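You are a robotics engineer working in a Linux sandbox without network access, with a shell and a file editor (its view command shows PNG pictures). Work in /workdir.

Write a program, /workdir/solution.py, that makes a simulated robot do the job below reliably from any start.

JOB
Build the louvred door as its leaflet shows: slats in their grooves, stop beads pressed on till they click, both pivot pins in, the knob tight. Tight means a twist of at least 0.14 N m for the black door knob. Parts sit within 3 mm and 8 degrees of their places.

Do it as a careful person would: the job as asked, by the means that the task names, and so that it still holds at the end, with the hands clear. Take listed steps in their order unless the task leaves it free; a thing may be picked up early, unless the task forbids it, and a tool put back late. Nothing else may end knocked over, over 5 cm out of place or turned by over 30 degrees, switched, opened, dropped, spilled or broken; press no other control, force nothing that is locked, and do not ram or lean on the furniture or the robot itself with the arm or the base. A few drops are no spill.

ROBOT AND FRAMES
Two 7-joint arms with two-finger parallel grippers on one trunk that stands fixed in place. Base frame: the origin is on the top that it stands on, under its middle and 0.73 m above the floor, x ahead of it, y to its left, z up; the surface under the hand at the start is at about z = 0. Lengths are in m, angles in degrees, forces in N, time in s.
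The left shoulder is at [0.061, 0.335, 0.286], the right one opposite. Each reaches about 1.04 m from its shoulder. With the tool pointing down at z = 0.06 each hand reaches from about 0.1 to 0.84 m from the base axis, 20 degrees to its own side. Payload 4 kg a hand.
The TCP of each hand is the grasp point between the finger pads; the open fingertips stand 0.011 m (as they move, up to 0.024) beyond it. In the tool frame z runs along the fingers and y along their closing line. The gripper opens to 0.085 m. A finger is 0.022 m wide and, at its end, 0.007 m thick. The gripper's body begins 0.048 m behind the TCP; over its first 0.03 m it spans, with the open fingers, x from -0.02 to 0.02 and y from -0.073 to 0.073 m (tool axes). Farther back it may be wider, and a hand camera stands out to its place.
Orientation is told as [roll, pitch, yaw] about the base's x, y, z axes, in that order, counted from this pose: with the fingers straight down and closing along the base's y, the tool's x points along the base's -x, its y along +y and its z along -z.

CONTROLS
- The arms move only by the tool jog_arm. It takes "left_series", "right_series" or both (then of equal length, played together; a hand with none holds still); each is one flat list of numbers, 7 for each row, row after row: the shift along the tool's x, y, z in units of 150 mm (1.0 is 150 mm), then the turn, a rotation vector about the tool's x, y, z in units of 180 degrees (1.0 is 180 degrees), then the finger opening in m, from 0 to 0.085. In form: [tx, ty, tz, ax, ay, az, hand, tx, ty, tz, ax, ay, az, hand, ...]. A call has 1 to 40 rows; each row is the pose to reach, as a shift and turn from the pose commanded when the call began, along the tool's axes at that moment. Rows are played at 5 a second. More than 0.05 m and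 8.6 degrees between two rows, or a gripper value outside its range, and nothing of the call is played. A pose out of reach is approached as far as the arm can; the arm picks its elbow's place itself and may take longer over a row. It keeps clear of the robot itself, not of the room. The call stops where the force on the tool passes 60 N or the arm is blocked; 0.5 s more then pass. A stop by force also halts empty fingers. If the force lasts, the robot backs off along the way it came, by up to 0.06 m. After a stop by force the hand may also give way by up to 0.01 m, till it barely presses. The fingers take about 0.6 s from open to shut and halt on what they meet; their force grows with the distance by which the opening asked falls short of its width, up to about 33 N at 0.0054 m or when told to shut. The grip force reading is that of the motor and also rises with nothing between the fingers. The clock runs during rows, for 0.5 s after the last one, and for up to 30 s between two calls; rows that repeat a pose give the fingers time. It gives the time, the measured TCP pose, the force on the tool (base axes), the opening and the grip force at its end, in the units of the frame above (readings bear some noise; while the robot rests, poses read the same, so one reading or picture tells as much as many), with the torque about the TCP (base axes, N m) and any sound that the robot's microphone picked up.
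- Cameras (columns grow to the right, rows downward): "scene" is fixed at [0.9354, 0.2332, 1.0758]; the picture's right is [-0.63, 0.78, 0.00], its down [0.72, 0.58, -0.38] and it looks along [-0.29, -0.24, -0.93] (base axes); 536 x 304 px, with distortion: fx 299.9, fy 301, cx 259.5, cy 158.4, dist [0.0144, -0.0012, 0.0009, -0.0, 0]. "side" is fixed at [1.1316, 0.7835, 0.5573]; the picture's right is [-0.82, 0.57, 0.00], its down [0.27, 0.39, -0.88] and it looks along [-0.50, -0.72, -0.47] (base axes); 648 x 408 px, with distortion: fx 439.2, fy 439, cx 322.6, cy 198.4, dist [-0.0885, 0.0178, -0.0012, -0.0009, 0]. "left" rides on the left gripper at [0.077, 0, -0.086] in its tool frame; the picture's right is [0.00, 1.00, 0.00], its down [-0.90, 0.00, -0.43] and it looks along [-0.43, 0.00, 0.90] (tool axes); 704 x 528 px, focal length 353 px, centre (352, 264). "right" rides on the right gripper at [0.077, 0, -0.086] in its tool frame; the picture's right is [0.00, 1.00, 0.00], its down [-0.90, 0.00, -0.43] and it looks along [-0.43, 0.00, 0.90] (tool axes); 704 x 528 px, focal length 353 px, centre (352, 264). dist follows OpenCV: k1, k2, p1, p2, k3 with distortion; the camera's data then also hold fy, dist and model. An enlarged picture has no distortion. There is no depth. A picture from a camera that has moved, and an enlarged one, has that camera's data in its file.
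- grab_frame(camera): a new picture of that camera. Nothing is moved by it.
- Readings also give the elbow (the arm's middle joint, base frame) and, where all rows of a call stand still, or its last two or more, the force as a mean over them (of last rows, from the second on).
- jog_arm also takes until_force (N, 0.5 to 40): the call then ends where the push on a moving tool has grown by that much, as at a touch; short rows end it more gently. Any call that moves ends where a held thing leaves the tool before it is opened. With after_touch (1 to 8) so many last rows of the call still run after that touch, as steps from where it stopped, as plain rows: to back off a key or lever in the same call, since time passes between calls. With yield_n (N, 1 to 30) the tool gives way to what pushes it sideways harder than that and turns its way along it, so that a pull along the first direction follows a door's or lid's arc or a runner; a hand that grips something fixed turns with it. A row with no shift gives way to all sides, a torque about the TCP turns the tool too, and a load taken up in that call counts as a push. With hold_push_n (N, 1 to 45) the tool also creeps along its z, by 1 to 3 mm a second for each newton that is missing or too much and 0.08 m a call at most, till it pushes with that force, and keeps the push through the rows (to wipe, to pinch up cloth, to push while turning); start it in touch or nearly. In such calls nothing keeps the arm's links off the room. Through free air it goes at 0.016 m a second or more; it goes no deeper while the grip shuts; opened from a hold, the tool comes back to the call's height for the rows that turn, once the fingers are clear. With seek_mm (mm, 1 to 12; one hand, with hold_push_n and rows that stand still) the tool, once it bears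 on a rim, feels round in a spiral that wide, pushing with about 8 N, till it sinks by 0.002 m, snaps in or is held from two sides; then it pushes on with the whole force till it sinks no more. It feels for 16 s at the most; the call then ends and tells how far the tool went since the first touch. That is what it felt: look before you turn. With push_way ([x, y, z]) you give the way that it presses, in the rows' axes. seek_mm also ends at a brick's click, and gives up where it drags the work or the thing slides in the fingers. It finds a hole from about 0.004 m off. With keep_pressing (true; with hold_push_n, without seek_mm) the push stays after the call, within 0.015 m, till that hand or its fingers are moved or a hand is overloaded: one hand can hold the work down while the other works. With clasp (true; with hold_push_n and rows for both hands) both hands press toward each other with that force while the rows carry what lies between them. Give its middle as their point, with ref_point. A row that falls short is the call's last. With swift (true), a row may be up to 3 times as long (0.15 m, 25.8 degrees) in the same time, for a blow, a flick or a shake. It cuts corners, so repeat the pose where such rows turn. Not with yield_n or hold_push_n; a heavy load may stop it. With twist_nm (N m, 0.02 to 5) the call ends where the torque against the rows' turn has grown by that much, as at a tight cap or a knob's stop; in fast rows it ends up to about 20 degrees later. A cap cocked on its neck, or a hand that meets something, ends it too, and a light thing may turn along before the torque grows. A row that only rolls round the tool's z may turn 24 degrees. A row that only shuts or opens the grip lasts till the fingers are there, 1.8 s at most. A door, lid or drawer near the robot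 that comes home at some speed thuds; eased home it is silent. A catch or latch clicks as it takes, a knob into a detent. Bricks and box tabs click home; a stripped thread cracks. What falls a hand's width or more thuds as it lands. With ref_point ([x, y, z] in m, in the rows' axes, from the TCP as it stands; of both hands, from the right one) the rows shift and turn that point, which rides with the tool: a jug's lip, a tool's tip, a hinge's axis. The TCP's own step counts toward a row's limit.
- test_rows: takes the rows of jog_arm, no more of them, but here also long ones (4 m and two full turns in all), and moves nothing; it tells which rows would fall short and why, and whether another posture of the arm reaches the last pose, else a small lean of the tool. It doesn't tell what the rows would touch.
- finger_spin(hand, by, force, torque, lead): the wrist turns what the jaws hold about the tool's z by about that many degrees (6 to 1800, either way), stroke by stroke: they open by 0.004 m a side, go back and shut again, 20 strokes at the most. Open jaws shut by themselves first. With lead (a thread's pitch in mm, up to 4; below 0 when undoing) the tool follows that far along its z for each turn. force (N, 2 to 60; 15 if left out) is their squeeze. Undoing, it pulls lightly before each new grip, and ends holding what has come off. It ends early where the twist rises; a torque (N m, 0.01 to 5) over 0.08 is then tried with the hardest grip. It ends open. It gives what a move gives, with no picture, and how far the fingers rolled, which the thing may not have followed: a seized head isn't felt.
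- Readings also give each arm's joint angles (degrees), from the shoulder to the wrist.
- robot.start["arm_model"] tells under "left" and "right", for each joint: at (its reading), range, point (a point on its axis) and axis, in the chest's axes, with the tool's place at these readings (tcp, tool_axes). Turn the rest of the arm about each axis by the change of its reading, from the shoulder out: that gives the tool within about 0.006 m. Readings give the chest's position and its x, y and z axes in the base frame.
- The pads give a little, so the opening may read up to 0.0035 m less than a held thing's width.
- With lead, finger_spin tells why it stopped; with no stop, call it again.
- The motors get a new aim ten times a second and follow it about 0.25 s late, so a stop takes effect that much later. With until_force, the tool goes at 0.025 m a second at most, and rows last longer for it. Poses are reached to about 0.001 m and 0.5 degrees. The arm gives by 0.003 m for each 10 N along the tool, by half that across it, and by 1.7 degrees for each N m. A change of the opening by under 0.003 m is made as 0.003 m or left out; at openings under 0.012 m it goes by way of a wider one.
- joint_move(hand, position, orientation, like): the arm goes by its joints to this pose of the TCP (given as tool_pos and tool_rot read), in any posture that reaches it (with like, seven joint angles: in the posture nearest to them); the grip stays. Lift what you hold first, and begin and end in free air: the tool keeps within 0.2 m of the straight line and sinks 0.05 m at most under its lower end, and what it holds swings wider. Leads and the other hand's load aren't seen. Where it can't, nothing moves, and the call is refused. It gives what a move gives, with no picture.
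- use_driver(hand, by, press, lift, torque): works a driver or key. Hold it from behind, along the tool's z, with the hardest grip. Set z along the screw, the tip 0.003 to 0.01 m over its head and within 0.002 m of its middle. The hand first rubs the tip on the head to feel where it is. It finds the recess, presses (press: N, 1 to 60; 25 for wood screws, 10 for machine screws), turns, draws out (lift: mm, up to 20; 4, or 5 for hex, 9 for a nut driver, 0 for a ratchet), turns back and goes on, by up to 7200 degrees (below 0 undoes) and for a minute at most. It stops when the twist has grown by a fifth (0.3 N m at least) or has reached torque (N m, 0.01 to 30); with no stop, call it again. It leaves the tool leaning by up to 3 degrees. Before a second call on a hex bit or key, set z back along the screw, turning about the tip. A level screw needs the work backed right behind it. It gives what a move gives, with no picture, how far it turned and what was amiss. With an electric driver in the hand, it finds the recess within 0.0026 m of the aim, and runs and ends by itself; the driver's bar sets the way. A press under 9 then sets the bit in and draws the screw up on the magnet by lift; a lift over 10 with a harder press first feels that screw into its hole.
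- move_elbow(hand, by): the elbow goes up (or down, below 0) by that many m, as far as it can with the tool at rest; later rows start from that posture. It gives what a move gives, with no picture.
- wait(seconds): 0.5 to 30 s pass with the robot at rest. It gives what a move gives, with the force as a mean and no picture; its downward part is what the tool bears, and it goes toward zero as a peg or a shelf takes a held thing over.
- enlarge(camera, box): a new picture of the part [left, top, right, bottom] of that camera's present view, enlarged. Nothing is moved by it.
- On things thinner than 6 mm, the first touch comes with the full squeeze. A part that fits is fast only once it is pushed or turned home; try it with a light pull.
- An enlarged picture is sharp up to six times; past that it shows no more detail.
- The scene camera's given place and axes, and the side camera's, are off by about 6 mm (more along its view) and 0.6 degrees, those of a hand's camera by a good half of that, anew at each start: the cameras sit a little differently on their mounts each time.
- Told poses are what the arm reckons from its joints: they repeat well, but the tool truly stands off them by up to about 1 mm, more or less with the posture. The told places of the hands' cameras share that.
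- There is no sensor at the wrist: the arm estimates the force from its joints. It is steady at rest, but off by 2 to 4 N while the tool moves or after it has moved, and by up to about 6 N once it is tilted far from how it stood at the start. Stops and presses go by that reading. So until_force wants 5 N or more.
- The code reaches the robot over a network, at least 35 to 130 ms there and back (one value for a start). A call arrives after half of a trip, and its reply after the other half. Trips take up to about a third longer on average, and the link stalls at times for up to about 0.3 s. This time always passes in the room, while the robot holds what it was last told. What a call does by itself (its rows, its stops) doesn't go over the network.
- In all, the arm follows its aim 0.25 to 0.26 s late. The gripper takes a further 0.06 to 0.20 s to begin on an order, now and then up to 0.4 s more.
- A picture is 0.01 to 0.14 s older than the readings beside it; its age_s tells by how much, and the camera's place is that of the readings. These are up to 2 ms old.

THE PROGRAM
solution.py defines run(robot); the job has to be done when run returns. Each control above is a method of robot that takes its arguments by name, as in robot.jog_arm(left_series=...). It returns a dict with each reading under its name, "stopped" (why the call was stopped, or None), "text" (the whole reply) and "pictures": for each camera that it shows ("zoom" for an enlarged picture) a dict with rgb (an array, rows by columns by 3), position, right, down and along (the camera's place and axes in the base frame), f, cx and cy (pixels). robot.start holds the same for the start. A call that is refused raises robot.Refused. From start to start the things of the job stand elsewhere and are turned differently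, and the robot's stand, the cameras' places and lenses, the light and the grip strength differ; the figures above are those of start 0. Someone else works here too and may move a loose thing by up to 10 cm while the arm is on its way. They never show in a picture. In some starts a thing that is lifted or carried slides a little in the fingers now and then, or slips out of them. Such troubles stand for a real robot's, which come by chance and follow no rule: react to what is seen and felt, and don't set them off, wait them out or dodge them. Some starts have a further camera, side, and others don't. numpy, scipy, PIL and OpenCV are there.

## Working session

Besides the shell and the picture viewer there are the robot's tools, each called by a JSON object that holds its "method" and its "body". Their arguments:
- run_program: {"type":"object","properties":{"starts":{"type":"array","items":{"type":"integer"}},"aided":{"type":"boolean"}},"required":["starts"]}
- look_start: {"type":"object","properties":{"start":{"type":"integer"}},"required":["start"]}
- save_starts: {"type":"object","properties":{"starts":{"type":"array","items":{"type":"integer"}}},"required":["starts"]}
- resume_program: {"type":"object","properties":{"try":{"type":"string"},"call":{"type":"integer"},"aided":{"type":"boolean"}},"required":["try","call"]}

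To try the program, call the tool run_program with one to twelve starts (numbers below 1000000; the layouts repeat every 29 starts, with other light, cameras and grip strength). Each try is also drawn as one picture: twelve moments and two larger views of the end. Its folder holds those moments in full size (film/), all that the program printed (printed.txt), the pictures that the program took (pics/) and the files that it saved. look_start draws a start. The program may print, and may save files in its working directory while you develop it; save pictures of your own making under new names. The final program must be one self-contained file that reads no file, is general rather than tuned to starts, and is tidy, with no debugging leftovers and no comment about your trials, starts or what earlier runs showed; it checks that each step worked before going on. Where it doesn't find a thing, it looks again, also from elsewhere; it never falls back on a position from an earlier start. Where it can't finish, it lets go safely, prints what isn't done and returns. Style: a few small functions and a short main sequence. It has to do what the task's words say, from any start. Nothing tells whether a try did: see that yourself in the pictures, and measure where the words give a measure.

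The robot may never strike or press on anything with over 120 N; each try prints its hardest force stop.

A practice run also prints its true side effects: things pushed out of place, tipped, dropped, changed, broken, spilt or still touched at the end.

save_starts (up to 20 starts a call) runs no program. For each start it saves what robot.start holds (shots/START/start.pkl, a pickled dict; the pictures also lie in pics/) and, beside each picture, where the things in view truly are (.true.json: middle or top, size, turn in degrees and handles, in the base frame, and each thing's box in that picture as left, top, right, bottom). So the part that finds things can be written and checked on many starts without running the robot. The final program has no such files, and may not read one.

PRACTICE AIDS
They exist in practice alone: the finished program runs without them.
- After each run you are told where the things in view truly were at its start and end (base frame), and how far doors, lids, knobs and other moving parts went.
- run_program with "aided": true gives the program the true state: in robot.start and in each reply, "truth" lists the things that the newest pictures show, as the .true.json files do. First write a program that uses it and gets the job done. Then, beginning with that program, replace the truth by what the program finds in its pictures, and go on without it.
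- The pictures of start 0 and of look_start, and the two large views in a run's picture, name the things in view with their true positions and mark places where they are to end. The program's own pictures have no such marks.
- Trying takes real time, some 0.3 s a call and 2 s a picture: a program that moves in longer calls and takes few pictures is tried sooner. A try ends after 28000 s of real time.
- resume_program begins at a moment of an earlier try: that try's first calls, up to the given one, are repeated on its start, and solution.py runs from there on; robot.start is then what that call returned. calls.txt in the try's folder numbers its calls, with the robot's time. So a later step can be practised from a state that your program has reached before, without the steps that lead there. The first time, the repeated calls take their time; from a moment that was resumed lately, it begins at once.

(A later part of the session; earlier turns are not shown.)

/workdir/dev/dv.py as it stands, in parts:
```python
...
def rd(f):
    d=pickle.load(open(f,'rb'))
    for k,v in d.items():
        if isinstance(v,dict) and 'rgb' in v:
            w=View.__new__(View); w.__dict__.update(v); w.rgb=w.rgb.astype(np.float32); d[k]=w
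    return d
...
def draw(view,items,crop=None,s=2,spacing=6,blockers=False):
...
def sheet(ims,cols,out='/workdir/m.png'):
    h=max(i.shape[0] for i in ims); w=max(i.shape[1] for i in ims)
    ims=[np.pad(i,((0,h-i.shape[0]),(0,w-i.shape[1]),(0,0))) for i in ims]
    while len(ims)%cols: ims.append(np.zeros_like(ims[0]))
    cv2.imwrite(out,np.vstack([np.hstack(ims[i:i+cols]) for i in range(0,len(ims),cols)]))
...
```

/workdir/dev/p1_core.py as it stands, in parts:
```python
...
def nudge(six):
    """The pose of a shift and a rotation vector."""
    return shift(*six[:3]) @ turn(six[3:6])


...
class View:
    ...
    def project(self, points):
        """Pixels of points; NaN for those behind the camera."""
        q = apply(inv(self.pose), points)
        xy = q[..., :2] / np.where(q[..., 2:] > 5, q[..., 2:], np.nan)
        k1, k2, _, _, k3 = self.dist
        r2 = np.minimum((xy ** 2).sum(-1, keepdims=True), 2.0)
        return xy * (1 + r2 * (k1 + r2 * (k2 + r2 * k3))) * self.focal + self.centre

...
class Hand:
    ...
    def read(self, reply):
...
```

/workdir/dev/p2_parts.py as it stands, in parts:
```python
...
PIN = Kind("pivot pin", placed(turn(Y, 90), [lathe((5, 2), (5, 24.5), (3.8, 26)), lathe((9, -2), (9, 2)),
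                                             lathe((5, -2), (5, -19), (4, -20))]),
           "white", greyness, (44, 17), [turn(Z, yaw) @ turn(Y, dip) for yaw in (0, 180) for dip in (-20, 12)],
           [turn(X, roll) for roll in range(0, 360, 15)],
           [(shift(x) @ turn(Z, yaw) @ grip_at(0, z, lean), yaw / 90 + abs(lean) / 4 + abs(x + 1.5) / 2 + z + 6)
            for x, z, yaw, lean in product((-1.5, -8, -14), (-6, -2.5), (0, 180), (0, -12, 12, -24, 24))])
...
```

{"method": "run_program", "body": {"starts": [58,60,61,63,66,69,71,74,75,78]}}

```text
start 58: the program ran to its end; ended at 871 s after 452 calls; force stops 0; side effects: none; picture: runs/026_start58/film.png
truly, at the start (base frame, m): white louvre slat middle [0.555, -0.196, 0.028], turned 180.0 degrees; white louvre slat middle [0.555, -0.226, 0.028], turned 180.0 degrees; white louvre slat middle [0.555, -0.256, 0.028], turned 180.0 degrees; white louvre slat middle [0.555, -0.286, 0.028], turned 180.0 degrees; white louvre slat middle [0.555, -0.316, 0.028], turned 180.0 degrees; white louvre slat middle [0.555, -0.346, 0.028], turned 180.0 degrees; white louvre slat middle [0.555, 0.316, 0.028], turned 180.0 degrees; white louvre slat middle [0.555, 0.346, 0.028], turned 180.0 degrees; white louvre slat middle [0.555, 0.376, 0.028], turned 180.0 degrees; white louvre slat middle [0.555, 0.406, 0.028], turned 180.0 degrees; white louvre slat middle [0.555, 0.436, 0.028], turned 180.0 degrees; white louvre slat middle [0.555, 0.466, 0.028], turned 180.0 degrees; pivot pin middle [0.691, -0.274, 0.029], turned 0.0 degrees; pivot pin middle [0.691, 0.394, 0.029], turned 180.0 degrees; green stop bead middle [0.765, -0.26, 0.025], turned 90.0 degrees; green stop bead middle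 [0.765, -0.065, 0.025], turned 90.0 degrees
truly, at the end (base frame, m): white louvre slat middle [0.586, -0.097, 0.043], turned 90.0 degrees; white louvre slat middle [0.586, -0.073, 0.043], turned 90.0 degrees; white louvre slat middle [0.586, -0.049, 0.043], turned 90.0 degrees; white louvre slat middle [0.586, -0.025, 0.043], turned 90.0 degrees; white louvre slat middle [0.586, -0.001, 0.043], turned 90.0 degrees; white louvre slat middle [0.585, 0.023, 0.043], turned 90.0 degrees; white louvre slat middle [0.585, 0.095, 0.043], turned 90.0 degrees; white louvre slat middle [0.584, 0.119, 0.043], turned 90.0 degrees; white louvre slat middle [0.585, 0.143, 0.043], turned 90.0 degrees; white louvre slat middle [0.584, 0.167, 0.043], turned 90.0 degrees; white louvre slat middle [0.584, 0.191, 0.043], turned 90.0 degrees; white louvre slat middle [0.584, 0.215, 0.043], turned 90.0 degrees; pivot pin middle [0.677, -0.148, 0.043], turned -11.0 degrees; pivot pin middle [0.674, 0.268, 0.043], turned -167.0 degrees; green stop bead middle [0.669, -0.036, 0.066], turned 90.0 degrees; green stop bead middle [0.503, -0.037, 0.066], turned 90.0 degrees
The door is built.

start 60: the program ran to its end; ended at 900 s after 464 calls; force stops 0; side effects: none; picture: runs/026_start60/film.png
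truly, at the start (base frame, m): white louvre slat middle [0.555, -0.246, 0.028], turned 180.0 degrees; white louvre slat middle [0.555, -0.276, 0.028], turned 180.0 degrees; white louvre slat middle [0.555, -0.306, 0.028], turned 180.0 degrees; white louvre slat middle [0.555, -0.336, 0.028], turned 180.0 degrees; white louvre slat middle [0.555, -0.366, 0.028], turned 180.0 degrees; white louvre slat middle [0.555, -0.396, 0.028], turned 180.0 degrees; white louvre slat middle [0.555, 0.266, 0.028], turned 180.0 degrees; white louvre slat middle [0.555, 0.296, 0.028], turned 180.0 degrees; white louvre slat middle [0.555, 0.326, 0.028], turned 180.0 degrees; white louvre slat middle [0.555, 0.356, 0.028], turned 180.0 degrees; white louvre slat middle [0.555, 0.386, 0.028], turned 180.0 degrees; white louvre slat middle [0.555, 0.416, 0.028], turned 180.0 degrees; pivot pin middle [0.691, -0.324, 0.029], turned 0.0 degrees; pivot pin middle [0.691, 0.344, 0.029], turned 180.0 degrees; green stop bead middle [0.765, -0.31, 0.025], turned 90.0 degrees; green stop bead middle [0.765, -0.115, 0.025], turned 90.0 degrees
truly, at the end (base frame, m): white louvre slat middle [0.584, -0.145, 0.043], turned 90.0 degrees; white louvre slat middle [0.584, -0.121, 0.043], turned 90.0 degrees; white louvre slat middle [0.585, -0.097, 0.043], turned 90.0 degrees; white louvre slat middle [0.584, -0.073, 0.043], turned 90.0 degrees; white louvre slat middle [0.584, -0.049, 0.043], turned 90.0 degrees; white louvre slat middle [0.584, -0.025, 0.043], turned 90.0 degrees; white louvre slat middle [0.585, 0.047, 0.043], turned 90.0 degrees; white louvre slat middle [0.585, 0.071, 0.043], turned 90.0 degrees; white louvre slat middle [0.585, 0.095, 0.043], turned 90.0 degrees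; white louvre slat middle [0.585, 0.119, 0.043], turned 90.0 degrees; white louvre slat middle [0.585, 0.143, 0.043], turned 90.0 degrees; white louvre slat middle [0.584, 0.167, 0.043], turned 90.0 degrees; pivot pin middle [0.675, -0.197, 0.043], turned -11.0 degrees; pivot pin middle [0.675, 0.239, 0.021], turned 135.0 degrees; green stop bead middle [0.668, -0.085, 0.066], turned 90.0 degrees; green stop bead middle [0.502, -0.085, 0.066], turned 90.0 degrees
The door is built.

start 61: the program ran to its end; ended at 912 s after 444 calls; force stops 0; side effects: none; picture: runs/026_start61/film.png
truly, at the start (base frame, m): white louvre slat middle [0.555, -0.296, 0.028], turned 180.0 degrees; white louvre slat middle [0.555, -0.326, 0.028], turned 180.0 degrees; white louvre slat middle [0.555, -0.356, 0.028], turned 180.0 degrees; white louvre slat middle [0.555, -0.386, 0.028], turned 180.0 degrees; white louvre slat middle [0.555, -0.416, 0.028], turned 180.0 degrees; white louvre slat middle [0.555, -0.446, 0.028], turned 180.0 degrees; white louvre slat middle [0.555, 0.216, 0.028], turned 180.0 degrees; white louvre slat middle [0.555, 0.246, 0.028], turned 180.0 degrees; white louvre slat middle [0.555, 0.276, 0.028], turned 180.0 degrees; white louvre slat middle [0.555, 0.306, 0.028], turned 180.0 degrees; white louvre slat middle [0.555, 0.336, 0.028], turned 180.0 degrees; white louvre slat middle [0.555, 0.366, 0.028], turned 180.0 degrees; pivot pin middle [0.691, -0.374, 0.029], turned 0.0 degrees; pivot pin middle [0.691, 0.294, 0.029], turned 180.0 degrees; green stop bead middle [0.765, -0.36, 0.025], turned 90.0 degrees; green stop bead middle [0.765, -0.165, 0.025], turned 90.0 degrees
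truly, at the end (base frame, m): white louvre slat middle [0.588, -0.196, 0.048], turned 94.0 degrees; white louvre slat middle [0.588, -0.172, 0.048], turned 94.0 degrees; white louvre slat middle [0.588, -0.148, 0.048], turned 94.0 degrees; white louvre slat middle [0.587, -0.124, 0.048], turned 94.0 degrees; white louvre slat middle [0.587, -0.1, 0.048], turned 94.0 degrees; white louvre slat middle [0.588, -0.076, 0.048], turned 94.0 degrees; white louvre slat middle [0.588, -0.004, 0.048], turned 94.0 degrees; white louvre slat middle [0.588, 0.02, 0.048], turned 94.0 degrees; white louvre slat middle [0.588, 0.044, 0.048], turned 94.0 degrees; white louvre slat middle [0.587, 0.068, 0.048], turned 94.0 degrees; white louvre slat middle [0.587, 0.092, 0.048], turned 94.0 degrees; white louvre slat middle [0.587, 0.116, 0.048], turned 94.0 degrees; pivot pin middle [0.679, -0.247, 0.052], turned -16.0 degrees; pivot pin middle [0.677, 0.169, 0.052], turned -164.0 degrees; green stop bead middle [0.67, -0.135, 0.075], turned 90.0 degrees; green stop bead middle [0.504, -0.136, 0.067], turned 90.0 degrees
The door is built.

start 63: the program ran to its end; ended at 739 s after 466 calls; force stops 0; side effects: none; picture: runs/026_start63/film.png
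truly, at the start (base frame, m): white louvre slat middle [0.555, -0.296, 0.028], turned 180.0 degrees; white louvre slat middle [0.555, -0.326, 0.028], turned 180.0 degrees; white louvre slat middle [0.555, -0.356, 0.028], turned 180.0 degrees; white louvre slat middle [0.555, -0.386, 0.028], turned 180.0 degrees; white louvre slat middle [0.555, -0.416, 0.028], turned 180.0 degrees; white louvre slat middle [0.555, -0.446, 0.028], turned 180.0 degrees; white louvre slat middle [0.555, 0.216, 0.028], turned 180.0 degrees; white louvre slat middle [0.555, 0.246, 0.028], turned 180.0 degrees; white louvre slat middle [0.555, 0.276, 0.028], turned 180.0 degrees; white louvre slat middle [0.555, 0.306, 0.028], turned 180.0 degrees; white louvre slat middle [0.555, 0.336, 0.028], turned 180.0 degrees; white louvre slat middle [0.555, 0.366, 0.028], turned 180.0 degrees; pivot pin middle [0.691, -0.374, 0.029], turned 0.0 degrees; pivot pin middle [0.691, 0.294, 0.029], turned 180.0 degrees; green stop bead middle [0.765, -0.36, 0.025], turned 90.0 degrees; green stop bead middle [0.765, -0.165, 0.025], turned 90.0 degrees
truly, at the end (base frame, m): white louvre slat middle [0.585, -0.197, 0.043], turned 90.0 degrees; white louvre slat middle [0.584, -0.173, 0.043], turned 90.0 degrees; white louvre slat middle [0.583, -0.149, 0.043], turned 90.0 degrees; white louvre slat middle [0.584, -0.125, 0.043], turned 90.0 degrees; white louvre slat middle [0.584, -0.101, 0.043], turned 90.0 degrees; white louvre slat middle [0.584, -0.077, 0.043], turned 90.0 degrees; white louvre slat middle [0.585, -0.005, 0.043], turned 90.0 degrees; white louvre slat middle [0.584, 0.019, 0.043], turned 90.0 degrees; white louvre slat middle [0.585, 0.043, 0.043], turned 90.0 degrees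; white louvre slat middle [0.584, 0.067, 0.043], turned 90.0 degrees; white louvre slat middle [0.584, 0.091, 0.043], turned 90.0 degrees; white louvre slat middle [0.585, 0.115, 0.043], turned 90.0 degrees; pivot pin middle [0.676, -0.27, 0.021], turned 39.0 degrees; pivot pin middle [0.675, 0.178, 0.042], turned -155.0 degrees; green stop bead middle [0.667, -0.137, 0.066], turned 90.0 degrees; green stop bead middle [0.501, -0.137, 0.066], turned 90.0 degrees
Not finished: a pivot pin is not where it was. Not fitted: {'knob': 1, 'pivot pin': 1}

start 66: the program ran to its end; ended at 873 s after 457 calls; force stops 0; side effects: none; picture: runs/026_start66/film.png
truly, at the start (base frame, m): white louvre slat middle [0.555, -0.246, 0.028], turned 180.0 degrees; white louvre slat middle [0.555, -0.276, 0.028], turned 180.0 degrees; white louvre slat middle [0.555, -0.306, 0.028], turned 180.0 degrees; white louvre slat middle [0.555, -0.336, 0.028], turned 180.0 degrees; white louvre slat middle [0.555, -0.366, 0.028], turned 180.0 degrees; white louvre slat middle [0.555, -0.396, 0.028], turned 180.0 degrees; white louvre slat middle [0.555, 0.266, 0.028], turned 180.0 degrees; white louvre slat middle [0.555, 0.296, 0.028], turned 180.0 degrees; white louvre slat middle [0.555, 0.326, 0.028], turned 180.0 degrees; white louvre slat middle [0.555, 0.356, 0.028], turned 180.0 degrees; white louvre slat middle [0.555, 0.386, 0.028], turned 180.0 degrees; white louvre slat middle [0.555, 0.416, 0.028], turned 180.0 degrees; pivot pin middle [0.691, -0.324, 0.029], turned 0.0 degrees; pivot pin middle [0.691, 0.344, 0.029], turned 180.0 degrees; green stop bead middle [0.765, -0.31, 0.025], turned 90.0 degrees; green stop bead middle [0.765, -0.115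, 0.025], turned 90.0 degrees
truly, at the end (base frame, m): white louvre slat middle [0.586, -0.146, 0.043], turned 90.0 degrees; white louvre slat middle [0.586, -0.122, 0.043], turned 90.0 degrees; white louvre slat middle [0.586, -0.098, 0.043], turned 90.0 degrees; white louvre slat middle [0.585, -0.074, 0.043], turned 90.0 degrees; white louvre slat middle [0.586, -0.05, 0.043], turned 90.0 degrees; white louvre slat middle [0.586, -0.026, 0.043], turned 90.0 degrees; white louvre slat middle [0.585, 0.046, 0.043], turned 90.0 degrees; white louvre slat middle [0.586, 0.07, 0.043], turned 90.0 degrees; white louvre slat middle [0.585, 0.094, 0.043], turned 90.0 degrees; white louvre slat middle [0.585, 0.118, 0.043], turned 90.0 degrees; white louvre slat middle [0.586, 0.142, 0.043], turned 90.0 degrees; white louvre slat middle [0.586, 0.166, 0.043], turned 90.0 degrees; pivot pin middle [0.677, -0.197, 0.043], turned -12.0 degrees; pivot pin middle [0.676, 0.219, 0.043], turned -167.0 degrees; green stop bead middle [0.669, -0.085, 0.066], turned 90.0 degrees; green stop bead middle [0.503, -0.085, 0.066], turned 90.0 degrees
The door is built.

start 69: the program ran to its end; ended at 893 s after 523 calls; force stops 0; side effects: none; picture: runs/026_start69/film.png
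truly, at the start (base frame, m): white louvre slat middle [0.555, -0.146, 0.028], turned 180.0 degrees; white louvre slat middle [0.555, -0.176, 0.028], turned 180.0 degrees; white louvre slat middle [0.555, -0.206, 0.028], turned 180.0 degrees; white louvre slat middle [0.555, -0.236, 0.028], turned 180.0 degrees; white louvre slat middle [0.555, -0.266, 0.028], turned 180.0 degrees; white louvre slat middle [0.555, -0.296, 0.028], turned 180.0 degrees; white louvre slat middle [0.555, 0.366, 0.028], turned 180.0 degrees; white louvre slat middle [0.555, 0.396, 0.028], turned 180.0 degrees; white louvre slat middle [0.555, 0.426, 0.028], turned 180.0 degrees; white louvre slat middle [0.555, 0.456, 0.028], turned 180.0 degrees; white louvre slat middle [0.555, 0.486, 0.028], turned 180.0 degrees; white louvre slat middle [0.555, 0.516, 0.028], turned 180.0 degrees; pivot pin middle [0.691, -0.224, 0.029], turned 0.0 degrees; pivot pin middle [0.691, 0.444, 0.029], turned 180.0 degrees; green stop bead middle [0.765, -0.21, 0.025], turned 90.0 degrees; green stop bead middle [0.765, -0.015, 0.025], turned 90.0 degrees
truly, at the end (base frame, m): white louvre slat middle [0.586, -0.046, 0.043], turned 90.0 degrees; white louvre slat middle [0.586, -0.022, 0.043], turned 90.0 degrees; white louvre slat middle [0.585, 0.002, 0.043], turned 90.0 degrees; white louvre slat middle [0.585, 0.026, 0.043], turned 90.0 degrees; white louvre slat middle [0.585, 0.05, 0.043], turned 90.0 degrees; white louvre slat middle [0.585, 0.074, 0.043], turned 90.0 degrees; white louvre slat middle [0.585, 0.146, 0.043], turned 90.0 degrees; white louvre slat middle [0.585, 0.17, 0.043], turned 90.0 degrees; white louvre slat middle [0.585, 0.194, 0.043], turned 90.0 degrees; white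 louvre slat middle [0.584, 0.218, 0.043], turned 90.0 degrees; white louvre slat middle [0.585, 0.242, 0.043], turned 90.0 degrees; white louvre slat middle [0.584, 0.266, 0.043], turned 90.0 degrees; pivot pin middle [0.676, -0.097, 0.043], turned -13.0 degrees; pivot pin middle [0.674, 0.318, 0.043], turned -167.0 degrees; green stop bead middle [0.668, 0.014, 0.066], turned 90.0 degrees; green stop bead middle [0.502, 0.014, 0.066], turned 90.0 degrees
Not finished: the knob cannot be gripped. Not fitted: {'knob': 1}

start 71: the program ran to its end; ended at 997 s after 499 calls; force stops 0; side effects: none; picture: runs/026_start71/film.png
truly, at the start (base frame, m): white louvre slat middle [0.505, -0.296, 0.028], turned 180.0 degrees; white louvre slat middle [0.505, -0.326, 0.028], turned 180.0 degrees; white louvre slat middle [0.505, -0.356, 0.028], turned 180.0 degrees; white louvre slat middle [0.505, -0.386, 0.028], turned 180.0 degrees; white louvre slat middle [0.505, -0.416, 0.028], turned 180.0 degrees; white louvre slat middle [0.505, -0.446, 0.028], turned 180.0 degrees; white louvre slat middle [0.505, 0.216, 0.028], turned 180.0 degrees; white louvre slat middle [0.505, 0.246, 0.028], turned 180.0 degrees; white louvre slat middle [0.505, 0.276, 0.028], turned 180.0 degrees; white louvre slat middle [0.505, 0.306, 0.028], turned 180.0 degrees; white louvre slat middle [0.505, 0.336, 0.028], turned 180.0 degrees; white louvre slat middle [0.505, 0.366, 0.028], turned 180.0 degrees; pivot pin middle [0.641, -0.374, 0.029], turned 0.0 degrees; pivot pin middle [0.641, 0.294, 0.029], turned 180.0 degrees; green stop bead middle [0.715, -0.36, 0.025], turned 90.0 degrees; green stop bead middle [0.715, -0.165, 0.025], turned 90.0 degrees
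truly, at the end (base frame, m): white louvre slat middle [0.536, -0.196, 0.043], turned 90.0 degrees; white louvre slat middle [0.536, -0.172, 0.043], turned 90.0 degrees; white louvre slat middle [0.536, -0.148, 0.043], turned 90.0 degrees; white louvre slat middle [0.536, -0.124, 0.043], turned 90.0 degrees; white louvre slat middle [0.536, -0.1, 0.043], turned 90.0 degrees; white louvre slat middle [0.537, -0.076, 0.043], turned 90.0 degrees; white louvre slat middle [0.536, -0.004, 0.043], turned 90.0 degrees; white louvre slat middle [0.536, 0.02, 0.043], turned 90.0 degrees; white louvre slat middle [0.537, 0.044, 0.043], turned 90.0 degrees; white louvre slat middle [0.536, 0.068, 0.043], turned 90.0 degrees; white louvre slat middle [0.536, 0.092, 0.043], turned 90.0 degrees; white louvre slat middle [0.537, 0.116, 0.043], turned 90.0 degrees; pivot pin middle [0.627, -0.247, 0.043], turned -12.0 degrees; pivot pin middle [0.626, 0.168, 0.043], turned -167.0 degrees; green stop bead middle [0.619, -0.136, 0.066], turned 90.0 degrees; green stop bead middle [0.453, -0.136, 0.066], turned 90.0 degrees
The door is built.

start 74: the program ran to its end; ended at 860 s after 437 calls; force stops 0; side effects: none; picture: runs/026_start74/film.png
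truly, at the start (base frame, m): white louvre slat middle [0.605, -0.246, 0.028], turned -178.0 degrees; white louvre slat middle [0.605, -0.276, 0.028], turned -178.0 degrees; white louvre slat middle [0.605, -0.306, 0.028], turned -178.0 degrees; white louvre slat middle [0.605, -0.336, 0.028], turned -178.0 degrees; white louvre slat middle [0.605, -0.366, 0.028], turned -178.0 degrees; white louvre slat middle [0.605, -0.396, 0.028], turned -178.0 degrees; white louvre slat middle [0.605, 0.266, 0.028], turned -178.0 degrees; white louvre slat middle [0.605, 0.296, 0.028], turned -178.0 degrees; white louvre slat middle [0.605, 0.326, 0.028], turned -178.0 degrees; white louvre slat middle [0.605, 0.356, 0.028], turned -178.0 degrees; white louvre slat middle [0.605, 0.386, 0.028], turned -178.0 degrees; white louvre slat middle [0.605, 0.416, 0.028], turned -178.0 degrees; pivot pin middle [0.741, -0.324, 0.029], turned 0.0 degrees; pivot pin middle [0.741, 0.344, 0.029], turned 180.0 degrees; green stop bead middle [0.815, -0.31, 0.025], turned 90.0 degrees; green stop bead middle [0.815, -0.115, 0.025], turned 90.0 degrees
truly, at the end (base frame, m): white louvre slat middle [0.636, -0.147, 0.043], turned 90.0 degrees; white louvre slat middle [0.636, -0.123, 0.043], turned 90.0 degrees; white louvre slat middle [0.636, -0.099, 0.043], turned 90.0 degrees; white louvre slat middle [0.636, -0.075, 0.043], turned 90.0 degrees; white louvre slat middle [0.636, -0.051, 0.043], turned 90.0 degrees; white louvre slat middle [0.635, -0.027, 0.043], turned 90.0 degrees; white louvre slat middle [0.635, 0.045, 0.043], turned 90.0 degrees; white louvre slat middle [0.635, 0.069, 0.043], turned 90.0 degrees; white louvre slat middle [0.636, 0.093, 0.043], turned 90.0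 degrees; white louvre slat middle [0.635, 0.117, 0.043], turned 90.0 degrees; white louvre slat middle [0.635, 0.141, 0.043], turned 90.0 degrees; white louvre slat middle [0.635, 0.165, 0.043], turned 90.0 degrees; pivot pin middle [0.727, -0.198, 0.043], turned -10.0 degrees; pivot pin middle [0.725, 0.218, 0.043], turned -169.0 degrees; green stop bead middle [0.719, -0.086, 0.066], turned 90.0 degrees; green stop bead middle [0.553, -0.087, 0.066], turned 90.0 degrees
The door is built.

start 75: the program ran to its end; ended at 845 s after 431 calls; force stops 0; side effects: none; picture: runs/026_start75/film.png
truly, at the start (base frame, m): white louvre slat middle [0.555, -0.296, 0.028], turned -180.0 degrees; white louvre slat middle [0.555, -0.326, 0.028], turned -180.0 degrees; white louvre slat middle [0.555, -0.356, 0.028], turned -180.0 degrees; white louvre slat middle [0.555, -0.386, 0.028], turned -180.0 degrees; white louvre slat middle [0.555, -0.416, 0.028], turned -180.0 degrees; white louvre slat middle [0.555, -0.446, 0.028], turned -180.0 degrees; white louvre slat middle [0.555, 0.216, 0.028], turned -180.0 degrees; white louvre slat middle [0.555, 0.246, 0.028], turned -180.0 degrees; white louvre slat middle [0.555, 0.276, 0.028], turned -180.0 degrees; white louvre slat middle [0.555, 0.306, 0.028], turned -180.0 degrees; white louvre slat middle [0.555, 0.336, 0.028], turned -180.0 degrees; white louvre slat middle [0.555, 0.366, 0.028], turned -180.0 degrees; pivot pin middle [0.691, -0.374, 0.029], turned 0.0 degrees; pivot pin middle [0.691, 0.294, 0.029], turned 180.0 degrees; green stop bead middle [0.765, -0.36, 0.025], turned 90.0 degrees; green stop bead middle [0.765, -0.165, 0.025], turned 90.0 degrees
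truly, at the end (base frame, m): white louvre slat middle [0.585, -0.196, 0.043], turned 90.0 degrees; white louvre slat middle [0.585, -0.172, 0.043], turned 90.0 degrees; white louvre slat middle [0.586, -0.148, 0.043], turned 90.0 degrees; white louvre slat middle [0.585, -0.124, 0.043], turned 90.0 degrees; white louvre slat middle [0.585, -0.1, 0.043], turned 90.0 degrees; white louvre slat middle [0.586, -0.076, 0.043], turned 90.0 degrees; white louvre slat middle [0.585, -0.004, 0.043], turned 90.0 degrees; white louvre slat middle [0.584, 0.02, 0.043], turned 90.0 degrees; white louvre slat middle [0.585, 0.044, 0.043], turned 90.0 degrees; white louvre slat middle [0.585, 0.068, 0.043], turned 90.0 degrees; white louvre slat middle [0.585, 0.092, 0.043], turned 90.0 degrees; white louvre slat middle [0.585, 0.116, 0.043], turned 90.0 degrees; pivot pin middle [0.675, -0.247, 0.043], turned -13.0 degrees; pivot pin middle [0.674, 0.168, 0.043], turned -167.0 degrees; green stop bead middle [0.668, -0.136, 0.066], turned 90.0 degrees; green stop bead middle [0.502, -0.136, 0.066], turned 90.0 degrees
The door is built.

start 78: the program ran to its end; ended at 841 s after 430 calls; force stops 0; side effects: none; picture: runs/026_start78/film.png
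truly, at the start (base frame, m): white louvre slat middle [0.555, -0.246, 0.028], turned 180.0 degrees; white louvre slat middle [0.555, -0.276, 0.028], turned 180.0 degrees; white louvre slat middle [0.555, -0.306, 0.028], turned 180.0 degrees; white louvre slat middle [0.555, -0.336, 0.028], turned 180.0 degrees; white louvre slat middle [0.555, -0.366, 0.028], turned 180.0 degrees; white louvre slat middle [0.555, -0.396, 0.028], turned 180.0 degrees; white louvre slat middle [0.555, 0.266, 0.028], turned 180.0 degrees; white louvre slat middle [0.555, 0.296, 0.028], turned 180.0 degrees; white louvre slat middle [0.555, 0.326, 0.028], turned 180.0 degrees; white louvre slat middle [0.555, 0.356, 0.028], turned 180.0 degrees; white louvre slat middle [0.555, 0.386, 0.028], turned 180.0 degrees; white louvre slat middle [0.555, 0.416, 0.028], turned 180.0 degrees; pivot pin middle [0.691, -0.324, 0.029], turned 0.0 degrees; pivot pin middle [0.691, 0.344, 0.029], turned 180.0 degrees; green stop bead middle [0.765, -0.31, 0.025], turned 90.0 degrees; green stop bead middle [0.765, -0.115, 0.025], turned 90.0 degrees
truly, at the end (base frame, m): white louvre slat middle [0.584, -0.145, 0.043], turned 90.0 degrees; white louvre slat middle [0.584, -0.121, 0.043], turned 90.0 degrees; white louvre slat middle [0.584, -0.097, 0.043], turned 90.0 degrees; white louvre slat middle [0.584, -0.073, 0.043], turned 90.0 degrees; white louvre slat middle [0.584, -0.049, 0.043], turned 90.0 degrees; white louvre slat middle [0.584, -0.025, 0.043], turned 90.0 degrees; white louvre slat middle [0.585, 0.047, 0.043], turned 90.0 degrees; white louvre slat middle [0.584, 0.071, 0.043], turned 90.0 degrees; white louvre slat middle [0.585, 0.095, 0.043], turned 90.0 degrees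; white louvre slat middle [0.584, 0.119, 0.043], turned 90.0 degrees; white louvre slat middle [0.584, 0.143, 0.043], turned 90.0 degrees; white louvre slat middle [0.584, 0.167, 0.043], turned 90.0 degrees; pivot pin middle [0.675, -0.197, 0.043], turned -13.0 degrees; pivot pin middle [0.675, 0.22, 0.043], turned -167.0 degrees; green stop bead middle [0.668, -0.085, 0.066], turned 90.0 degrees; green stop bead middle [0.502, -0.085, 0.066], turned 90.0 degrees
The door is built.
```

```bash
cd /workdir
f(){ sed -n "/KEEP $2/,/KEEP $3/p" runs/026_start$1/log.txt | grep -v "^swing\|^park\|^elbow" | sed -e 's/  */ /g; s/array//g; s/; the commanded[^]]*//' | cut -c1-${4:-150}; }; echo -- 60; f 60 beads pins; echo -- 63; f 63 beads pins | grep -v "^door\|^==" | head -30
```

```text
-- 60
KEEP beads 541.3
== fit_next ['left', 'pivot pin', '', ''] 541.3
pick pivot pin [-0.72 -0.43 0.72 -0.23 -0.1 ] 0.84
grip 17.6 [-0.15 0.13 -0.29 -0.1 0.3 0.16]
held pivot pin [-0.01 -0.22 0.14 -0. -0.09 0.45] 0.78 17.6
door [-0.98 -0.19 -1.04 -0. -0. 0.09] 0.86
in [-10.98 0.28 1.38 0.1 -0.1 0.19] [0.6 2.8 1.8]
door [-1.04 -0.18 0.04 0. -0. 0.04] 1.0
pin [-1. -0.48 0.26 0. 0.13 -0.22] 0.35
== fit_next ['right', 'pivot pin', '', ''] 567.6
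pick pivot pin [-0.7 0.06 0.04 -1.06 -0. ] 0.66
grip 17.6 [ 0.12 -0.02 -0.67 0.1 -0. -0.16]
held pivot pin [ 0.25 0.29 0.99 -0. -3.69 0.89] 0.64 17.6
door [-0.88 -0.63 -0.49 0. -0. 0.01] 0.91
in [-10.28 -0.02 0.33 0. -0.1 -0.27] [ 1. -2.5 -0.7]
door [-1.04 -0.49 0.04 -0. -0. -0.01] 0.95
pin [-11.81 0.26 -0.22 0. 1.1 0.47] 0.5
== press_pins [''] 594.9
door [-1.28 -0.46 0.03 0. -0. -0.02] 1.0
pin [-0.86 0.77 0.4 0. 0.2 0.3 ] 0.33
door [-0.87 -0.7 0.04 -0. 0. -0.06] 1.0
pin [-11.7 0.36 -0.55 -0. 0.97 0.1 ] 0.37
pushed [([-10.98, 0.02, -5.59]), ([-23.03, -1.79, -5.09])] [([0.8, 1.2, 0. ]), ([ -3.4, -16.2, 2.2])] [0.0, 9.9] None
door [0.07 0.91 0.04 0. 0. 0.26] 1.0
pin [-0.53 0.08 -0.8 0. -0.68 0.1 ] 0.4
door [ 0.48 0.61 0.06 -0. -0. 0.19] 1.0
pin [-0.43 0.07 -0.61 0. -1.36 0.38] 0.46
KEEP pins 642.5
-- 63
KEEP beads 478.0
pick pivot pin [-0.28 0.03 0.73 -0.17 0.04] 0.75
grip 17.5 [-0.01 0.12 -1.27 0.16 0.1 -0.14]
held pivot pin [ 0.78 -0.04 1.77 0. -2.6 -0.25] 0.82 17.5
in [-10.15 0.16 0.98 -0.16 0.1 -0.25] [ 0.9 -0.6 2. ]
pin [-11.77 -0.06 -0.32 -0. -0.11 -0.19] 0.6
pick pivot pin [-0.1 0.35 0.06 -0.21 0.08] 0.66
grip 17.5 [-0.14 -0.21 0.35 0.02 0.1 -0.1 ]
held pivot pin [ 0.46 0.26 0.45 0. -3.07 -0.27] 0.69 17.5
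 ! right 515.3 ['stopped in row 3 (right hand): the held thing left the tool] [ 1.8 -0.3 0. ] [1.3, 55.3, -6.8, 64.7, 6.3, 60.5, 81.6]
the right hand was stopped: stopped in row 3 (right hand): the held thing left the tool
search pivot pin 100 300 [ 90.95 -231.29 22.66 -15.03 15.28 90.52] 0.62
pick pivot pin [ 0.14 1.44 -0.08 0.09 -0.03] 0.24
a pivot pin is not where it was; trying again
search pivot pin 100 300 [ 91.02 -231.74 21.88 -15.9 21.76 89.26] 0.65
pick pivot pin [-0.16 0.11 -0.11 2.26 0.02] 0.34
a pivot pin is not where it was; trying again
search pivot pin 100 300 [ 91.01 -232.73 21.94 -11.33 7.97 90.48] 0.69
pick pivot pin [-0.69 1.52 -0.17 0.43 -0.03] 0.26
a pivot pin is not where it was; trying again
search pivot pin 100 300 [ 90.81 -231.72 20.74 -6.73 12.89 89.77] 0.68
pick pivot pin [ 0.29 -1.27 -0.32 0.61 0.03] 0.3
a pivot pin is not where it was; trying again
search pivot pin 100 300 [ 91.07 -231.23 22.96 -17. 13.18 91.02] 0.61
pick pivot pin [-1.06 1.84 -0.11 0.07 -0. ] 0.21
Not finished: a pivot pin is not where it was. Not fitted: {'knob': 1, 'pivot pin': 1}
```

```bash
cd /workdir; for s in 58 60 61 63 66 69 71 74 75 78; do echo "$s: $(grep "trying again" runs/026_start$s/log.txt | cut -c1-48 | sed 's/; try.*//' | tr '\n' '|')"; done; ls runs/026_start60/pin_* runs/026_start63/pick_5* | tr '\n' ' '; cat > dev/t19.py <<'E'
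exec(open('/workdir/dev/dv.py').read())
key=lambda f:int(f.split('_')[-1][:-4])
ims=[]
f=[f for f in sorted(glob.glob('/workdir/runs/026_start60/held_*'),key=key) if key(f)>541][0]
d=rd(f); ims.append(draw(d['view'],[(PIN.shape,d['pose']@d['held'])],crop=(200,100,520,400),s=1.3))
for f in sorted(glob.glob('/workdir/runs/026_start60/pin_*'),key=key)[:2]:
    d=rd(f); u=d['view'].project(d['home'][:3,3]); ims.append(draw(d['view'],[(PIN.shape[1:],d['found'])],crop=(max(0,u[0]-110),max(0,u[1]-60),u[0]+100,u[1]+135),s=2,spacing=3))
f=[f for f in sorted(glob.glob('/workdir/runs/026_start63/pick_*'),key=key) if key(f)>520][0]
d=rd(f); ims.append(draw(d['view'],[(PIN.shape,d['found'])],crop=(200,100,520,400),s=1.3))
f=[f for f in sorted(glob.glob('/workdir/runs/026_start63/search_*'),key=key) if key(f)>520][0]
d=rd(f); p=d['door']@nudge([90.95,-231.29,22.66,-15.03,15.28,90.52])
for i in (0,2):
    u=d[str(i)].project(p[:3,3]); ims.append(draw(d[str(i)],[(PIN.shape,p)],crop=(max(0,u[0]-70),max(0,u[1]-65),u[0]+70,u[1]+65),s=3))
sheet(ims,3)
E
python dev/t19.py
```

```text
58: a knob is not where it was|
60: a slat slid in the fingers|the right hand was stopped: stopped in row 4 (ri|
61: the knob is not on the stud|
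63: the left hand was stopped: stopped in row 4 (lef|the right hand was stopped: stopped in row 3 (ri|a pivot pin is not where it was|a pivot pin is not where it was|a pivot pin is not where it was|a pivot pin is not where it was|
66: a slat slid in the fingers|a pivot pin is not in its hole|
69: the right hand was stopped: stopped in row 4 (ri|a knob is not where it was|the knob cannot be gripped|the knob cannot be gripped|the knob cannot be gripped|the knob cannot be gripped|
71: the left hand was stopped: stopped in row 5 (lef|a slat slid in the fingers|the fingers missed a knob|
74: 
75: the right hand was stopped: stopped in row 4 (ri|
78: 
runs/026_start60/pin_559.pkl runs/026_start60/pin_587.pkl runs/026_start60/pin_599.pkl runs/026_start60/pin_603.pkl runs/026_start60/pin_624.pkl runs/026_start60/pin_626.pkl runs/026_start63/pick_509.pkl runs/026_start63/pick_558.pkl 
```

View /workdir/m.png

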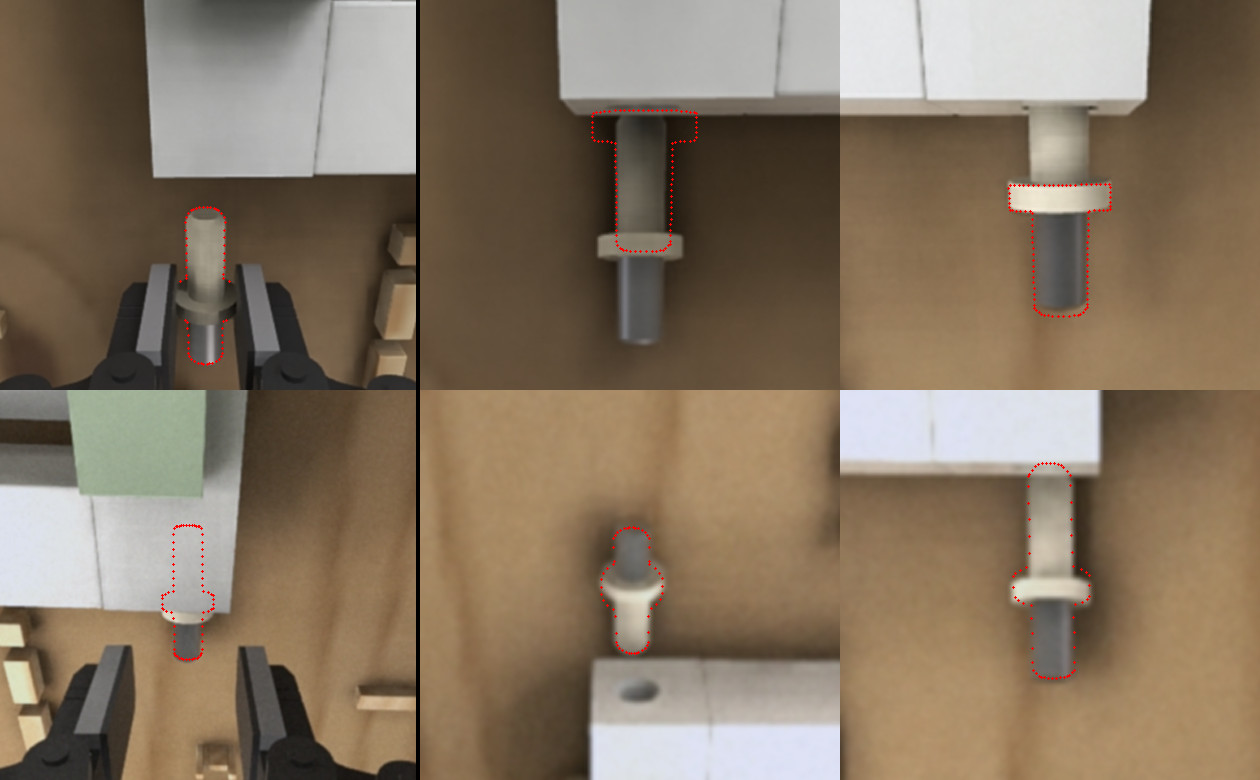

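```bash
cd /workdir; f(){ sed -n "/KEEP $2/,/KEEP $3/p" runs/026_start$1/log.txt | grep -v "^swing\|^park\|^elbow\|^door" | sed -e 's/  */ /g; s/array//g; s/; the commanded[^]]*//' | cut -c1-${4:-130}; }; echo -- 61; f 61 pins xx; echo -- 69; f 69 slats beads | head -3; f 69 pins xx | grep -v "^==" | head -8; echo -- 71; f 71 pins xx | head -16; echo -- 66; f 66 beads pins | head -14; for s in 60 63 69 71 75; do grep -B3 "held thing left" runs/026_start$s/log.txt | grep -v "^swing" | head -3 | cut -c1-70; done
```

```text
-- 61
KEEP pins 554.9
== fit_knob ['', ''] 554.9
search knob 134.61 15.72 [134.44 15.53 26.98 -2.54 0.85 -12.09] 0.82
pick knob [-0.01 0.88 -0.24 -0.14 -0.43] 0.72
grip 31.5 [-0.03 -1.24 -0.24 0.45 -0.3 -0.2 ]
held knob [-1.12 0.07 -1.19 0.35 0.66 0. ] 0.77 31.5
on [ 0.65 0.09 8.62 -0.02 0.11 -0.12] [-2.4 1.5 4.9]
 ! right 612.9 ['the right tool went since the first touch: [-0.001, -0.0002, -0.0052]', 'stopped in row 3 (right hand): it sank a
on [-0.22 -0.03 3.32 0.18 -0.49 -0.2 ] [ 1. 1.8 -1.1]
knob [-1.1 -0.77 3.53 -0.08 0.54 0. ] 0.61
['time: 678.4', 'fingers rolled: 720.0', 'strokes: 6'] [-0.46 0.55 -0.92]
['time: 739.6', 'fingers rolled: 720.0', 'strokes: 6'] [ 0.2 0.17 -2.32]
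['time: 808.4', 'fingers rolled: 693.0', 'strokes: 7', 'stopped: the twist at the wrist rose to the torque asked for'] [-0.78 -0.0
knob [-0.45 -0.81 -2.1 -0.1 0.46 0. ] 0.58
the knob is not on the stud; trying again
== fit_knob ['', ''] 820.1
search knob 134.44 15.53 [ 0.59 -0.82 74.9 -1.05 2.64 0.03] 0.81
pick knob [-0.5 0.13 -1.12 -0.16 -0.01] 0.69
grip 31.2 [ 0.32 -0.19 -0.89 -0.31 0.2 0.04]
held knob [ 0.03 0.22 0.43 0.37 -0.17 -0. ] 0.98 31.2
on [ 0.38 0.67 3.54 -0.01 -0.4 0.16] [-3.6 -0.8 -1.6]
knob [-0.39 0.64 2.29 -0.05 -1.73 0. ] 0.63
['time: 900.0', 'fingers rolled: 2.0', 'strokes: 2', 'stopped: the twist at the wrist rose to the torque asked for'] [-0.35 0.29 0
knob [-2.98 1.01 3.35 -1.78 -0.27 0. ] 0.62
The door is built.
-- 69
KEEP slats 313.4
== clear_knob_away ['', ''] 313.4
search knob 170.0 80.0 [158.95 3.56 26.8 -1.42 -0.29 -18.43] 0.88
KEEP pins 569.6
search knob 158.95 3.56 [158.61 4.34 27.03 -0.98 1.7 -25.46] 0.94
pick knob [-1.14 3.88 0.01 -0.01 -0.06] 0.09
a knob is not where it was; trying again
search knob 158.61 4.34 [201.89 64.25 23.97 -45.98 65.51 46.36] 0.74
the knob cannot be gripped; trying again
search knob 201.89 64.25 [201.75 64.3 25.17 -40.06 58.64 49.2 ] 0.88
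the knob cannot be gripped; trying again
-- 71
KEEP pins 675.8
== fit_knob ['', ''] 675.8
search knob 230.27 210.82 [ 229.86 -210.07 28.47 -152.46 -94.23 2.86] 0.86
pick knob [-0.84 0.11 -0.44 -0.21 -0.55] 0.77
grip 0.0 [ 0.56 0.02 -0. 0.14 0.1 0.15]
the fingers missed a knob; trying again
== fit_knob ['', ''] 734.3
search knob 230.41 209.54 [ 229.19 -210. 14.75 -1.02 2.82 -45.15] 0.85
pick knob [ 0.2 0.23 -0.53 0.04 0.17] 0.88
grip 31.6 [ 1.51 0.33 -0.51 -0.29 0.1 0.23]
held knob [ 0.38 0.05 -0.54 -0.34 -0.08 -0. ] 0.79 31.6
on [-0.41 -0.07 4.88 -0.13 -0.2 -0.01] [-0.3 2.5 0.5]
knob [-0.26 1.2 3.6 -0.66 0.4 0. ] 0.7
['time: 856.9', 'fingers rolled: 720.0', 'strokes: 6'] [-0.29 -0.24 -1.73]
['time: 917.8', 'fingers rolled: 720.0', 'strokes: 6'] [-0.63 -0.53 -3.02]
['time: 985.7', 'fingers rolled: 701.0', 'strokes: 7', 'stopped: the twist at the wrist rose to the torque asked for'] [-1.01 -0.9
-- 66
KEEP beads 507.6
== fit_next ['left', 'pivot pin', '', ''] 507.6
pick pivot pin [-0.79 -0.63 0.33 -0.05 0.02] 0.84
grip 17.7 [ 0.5 0.11 -0.17 -0.32 0.2 -0.05]
held pivot pin [-1.14 -0.37 -1.45 0. 1.81 0.83] 0.82 17.7
in [-10.21 0.21 0.71 -0.18 0.2 -0.03] [0.2 4.3 2.2]
pin [-11.98 -0.16 -0.42 -0. 0.61 -0.19] 0.48
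== fit_next ['right', 'pivot pin', '', ''] 534.1
pick pivot pin [-0.82 -0.09 -0.19 -0.06 0.04] 0.61
grip 17.7 [ 0.12 -0.63 0.3 -0.04 0.4 -0.24]
held pivot pin [ 0.52 0.43 0.83 -0. -3.88 -0.46] 0.7 17.7
in [-9.84 0.13 -0.34 0.25 -0.3 0.46] [ 0.6 0.2 -1.4]
pin [-11.56 0.49 -0.19 0. 0.4 0.57] 0.58
== press_pins [''] 560.0
pegs [-0.19  1.   -0.91 -0.   -0.    0.08] 0.85
pick stop bead [ 0.05 -0.45 -0.02  0.05  0.44] 1.0
grip 24.4 [ 0.13  1.02 -1.45 -0.14 -0.23  0.32]
pegs [-0.31 -0.99 -1.18  0.   -0.   -0.03] 0.81
pick stop bead [-0.28  1.    0.19  0.01  1.87] 1.0
grip 24.4 [ 0.79 -0.29  0.56  0.03 -0.12 -0.25]
== fit_next ['right', 'slat', '', ''] 219.1
pick slat [-0.32 -0.24  0.23 -0.03 -0.03] 1.0
grip 6.0 [ 0.3   0.01  0.28  0.12 -0.1   0.27]
== fit_next ['left', 'slat', '', ''] 72.2
pick slat [-0.23 -0.29  0.12 -0.06 -0.08] 1.0
grip 6.0 [ 0.97 -0.21 -0.88 -0.03 -0.1   0.05]
elbow [51.4, 36.1, 26.1, 99.1, 15.1, 37.7, -39.4] [44.0, 34.9, 14.7, 9
pick slat [-0.49  0.26  0.55 -0.02  0.03] 1.0
grip 6.1 [ 0.29 -0.34 -0.15 -0.12  0.   -0.04]
```

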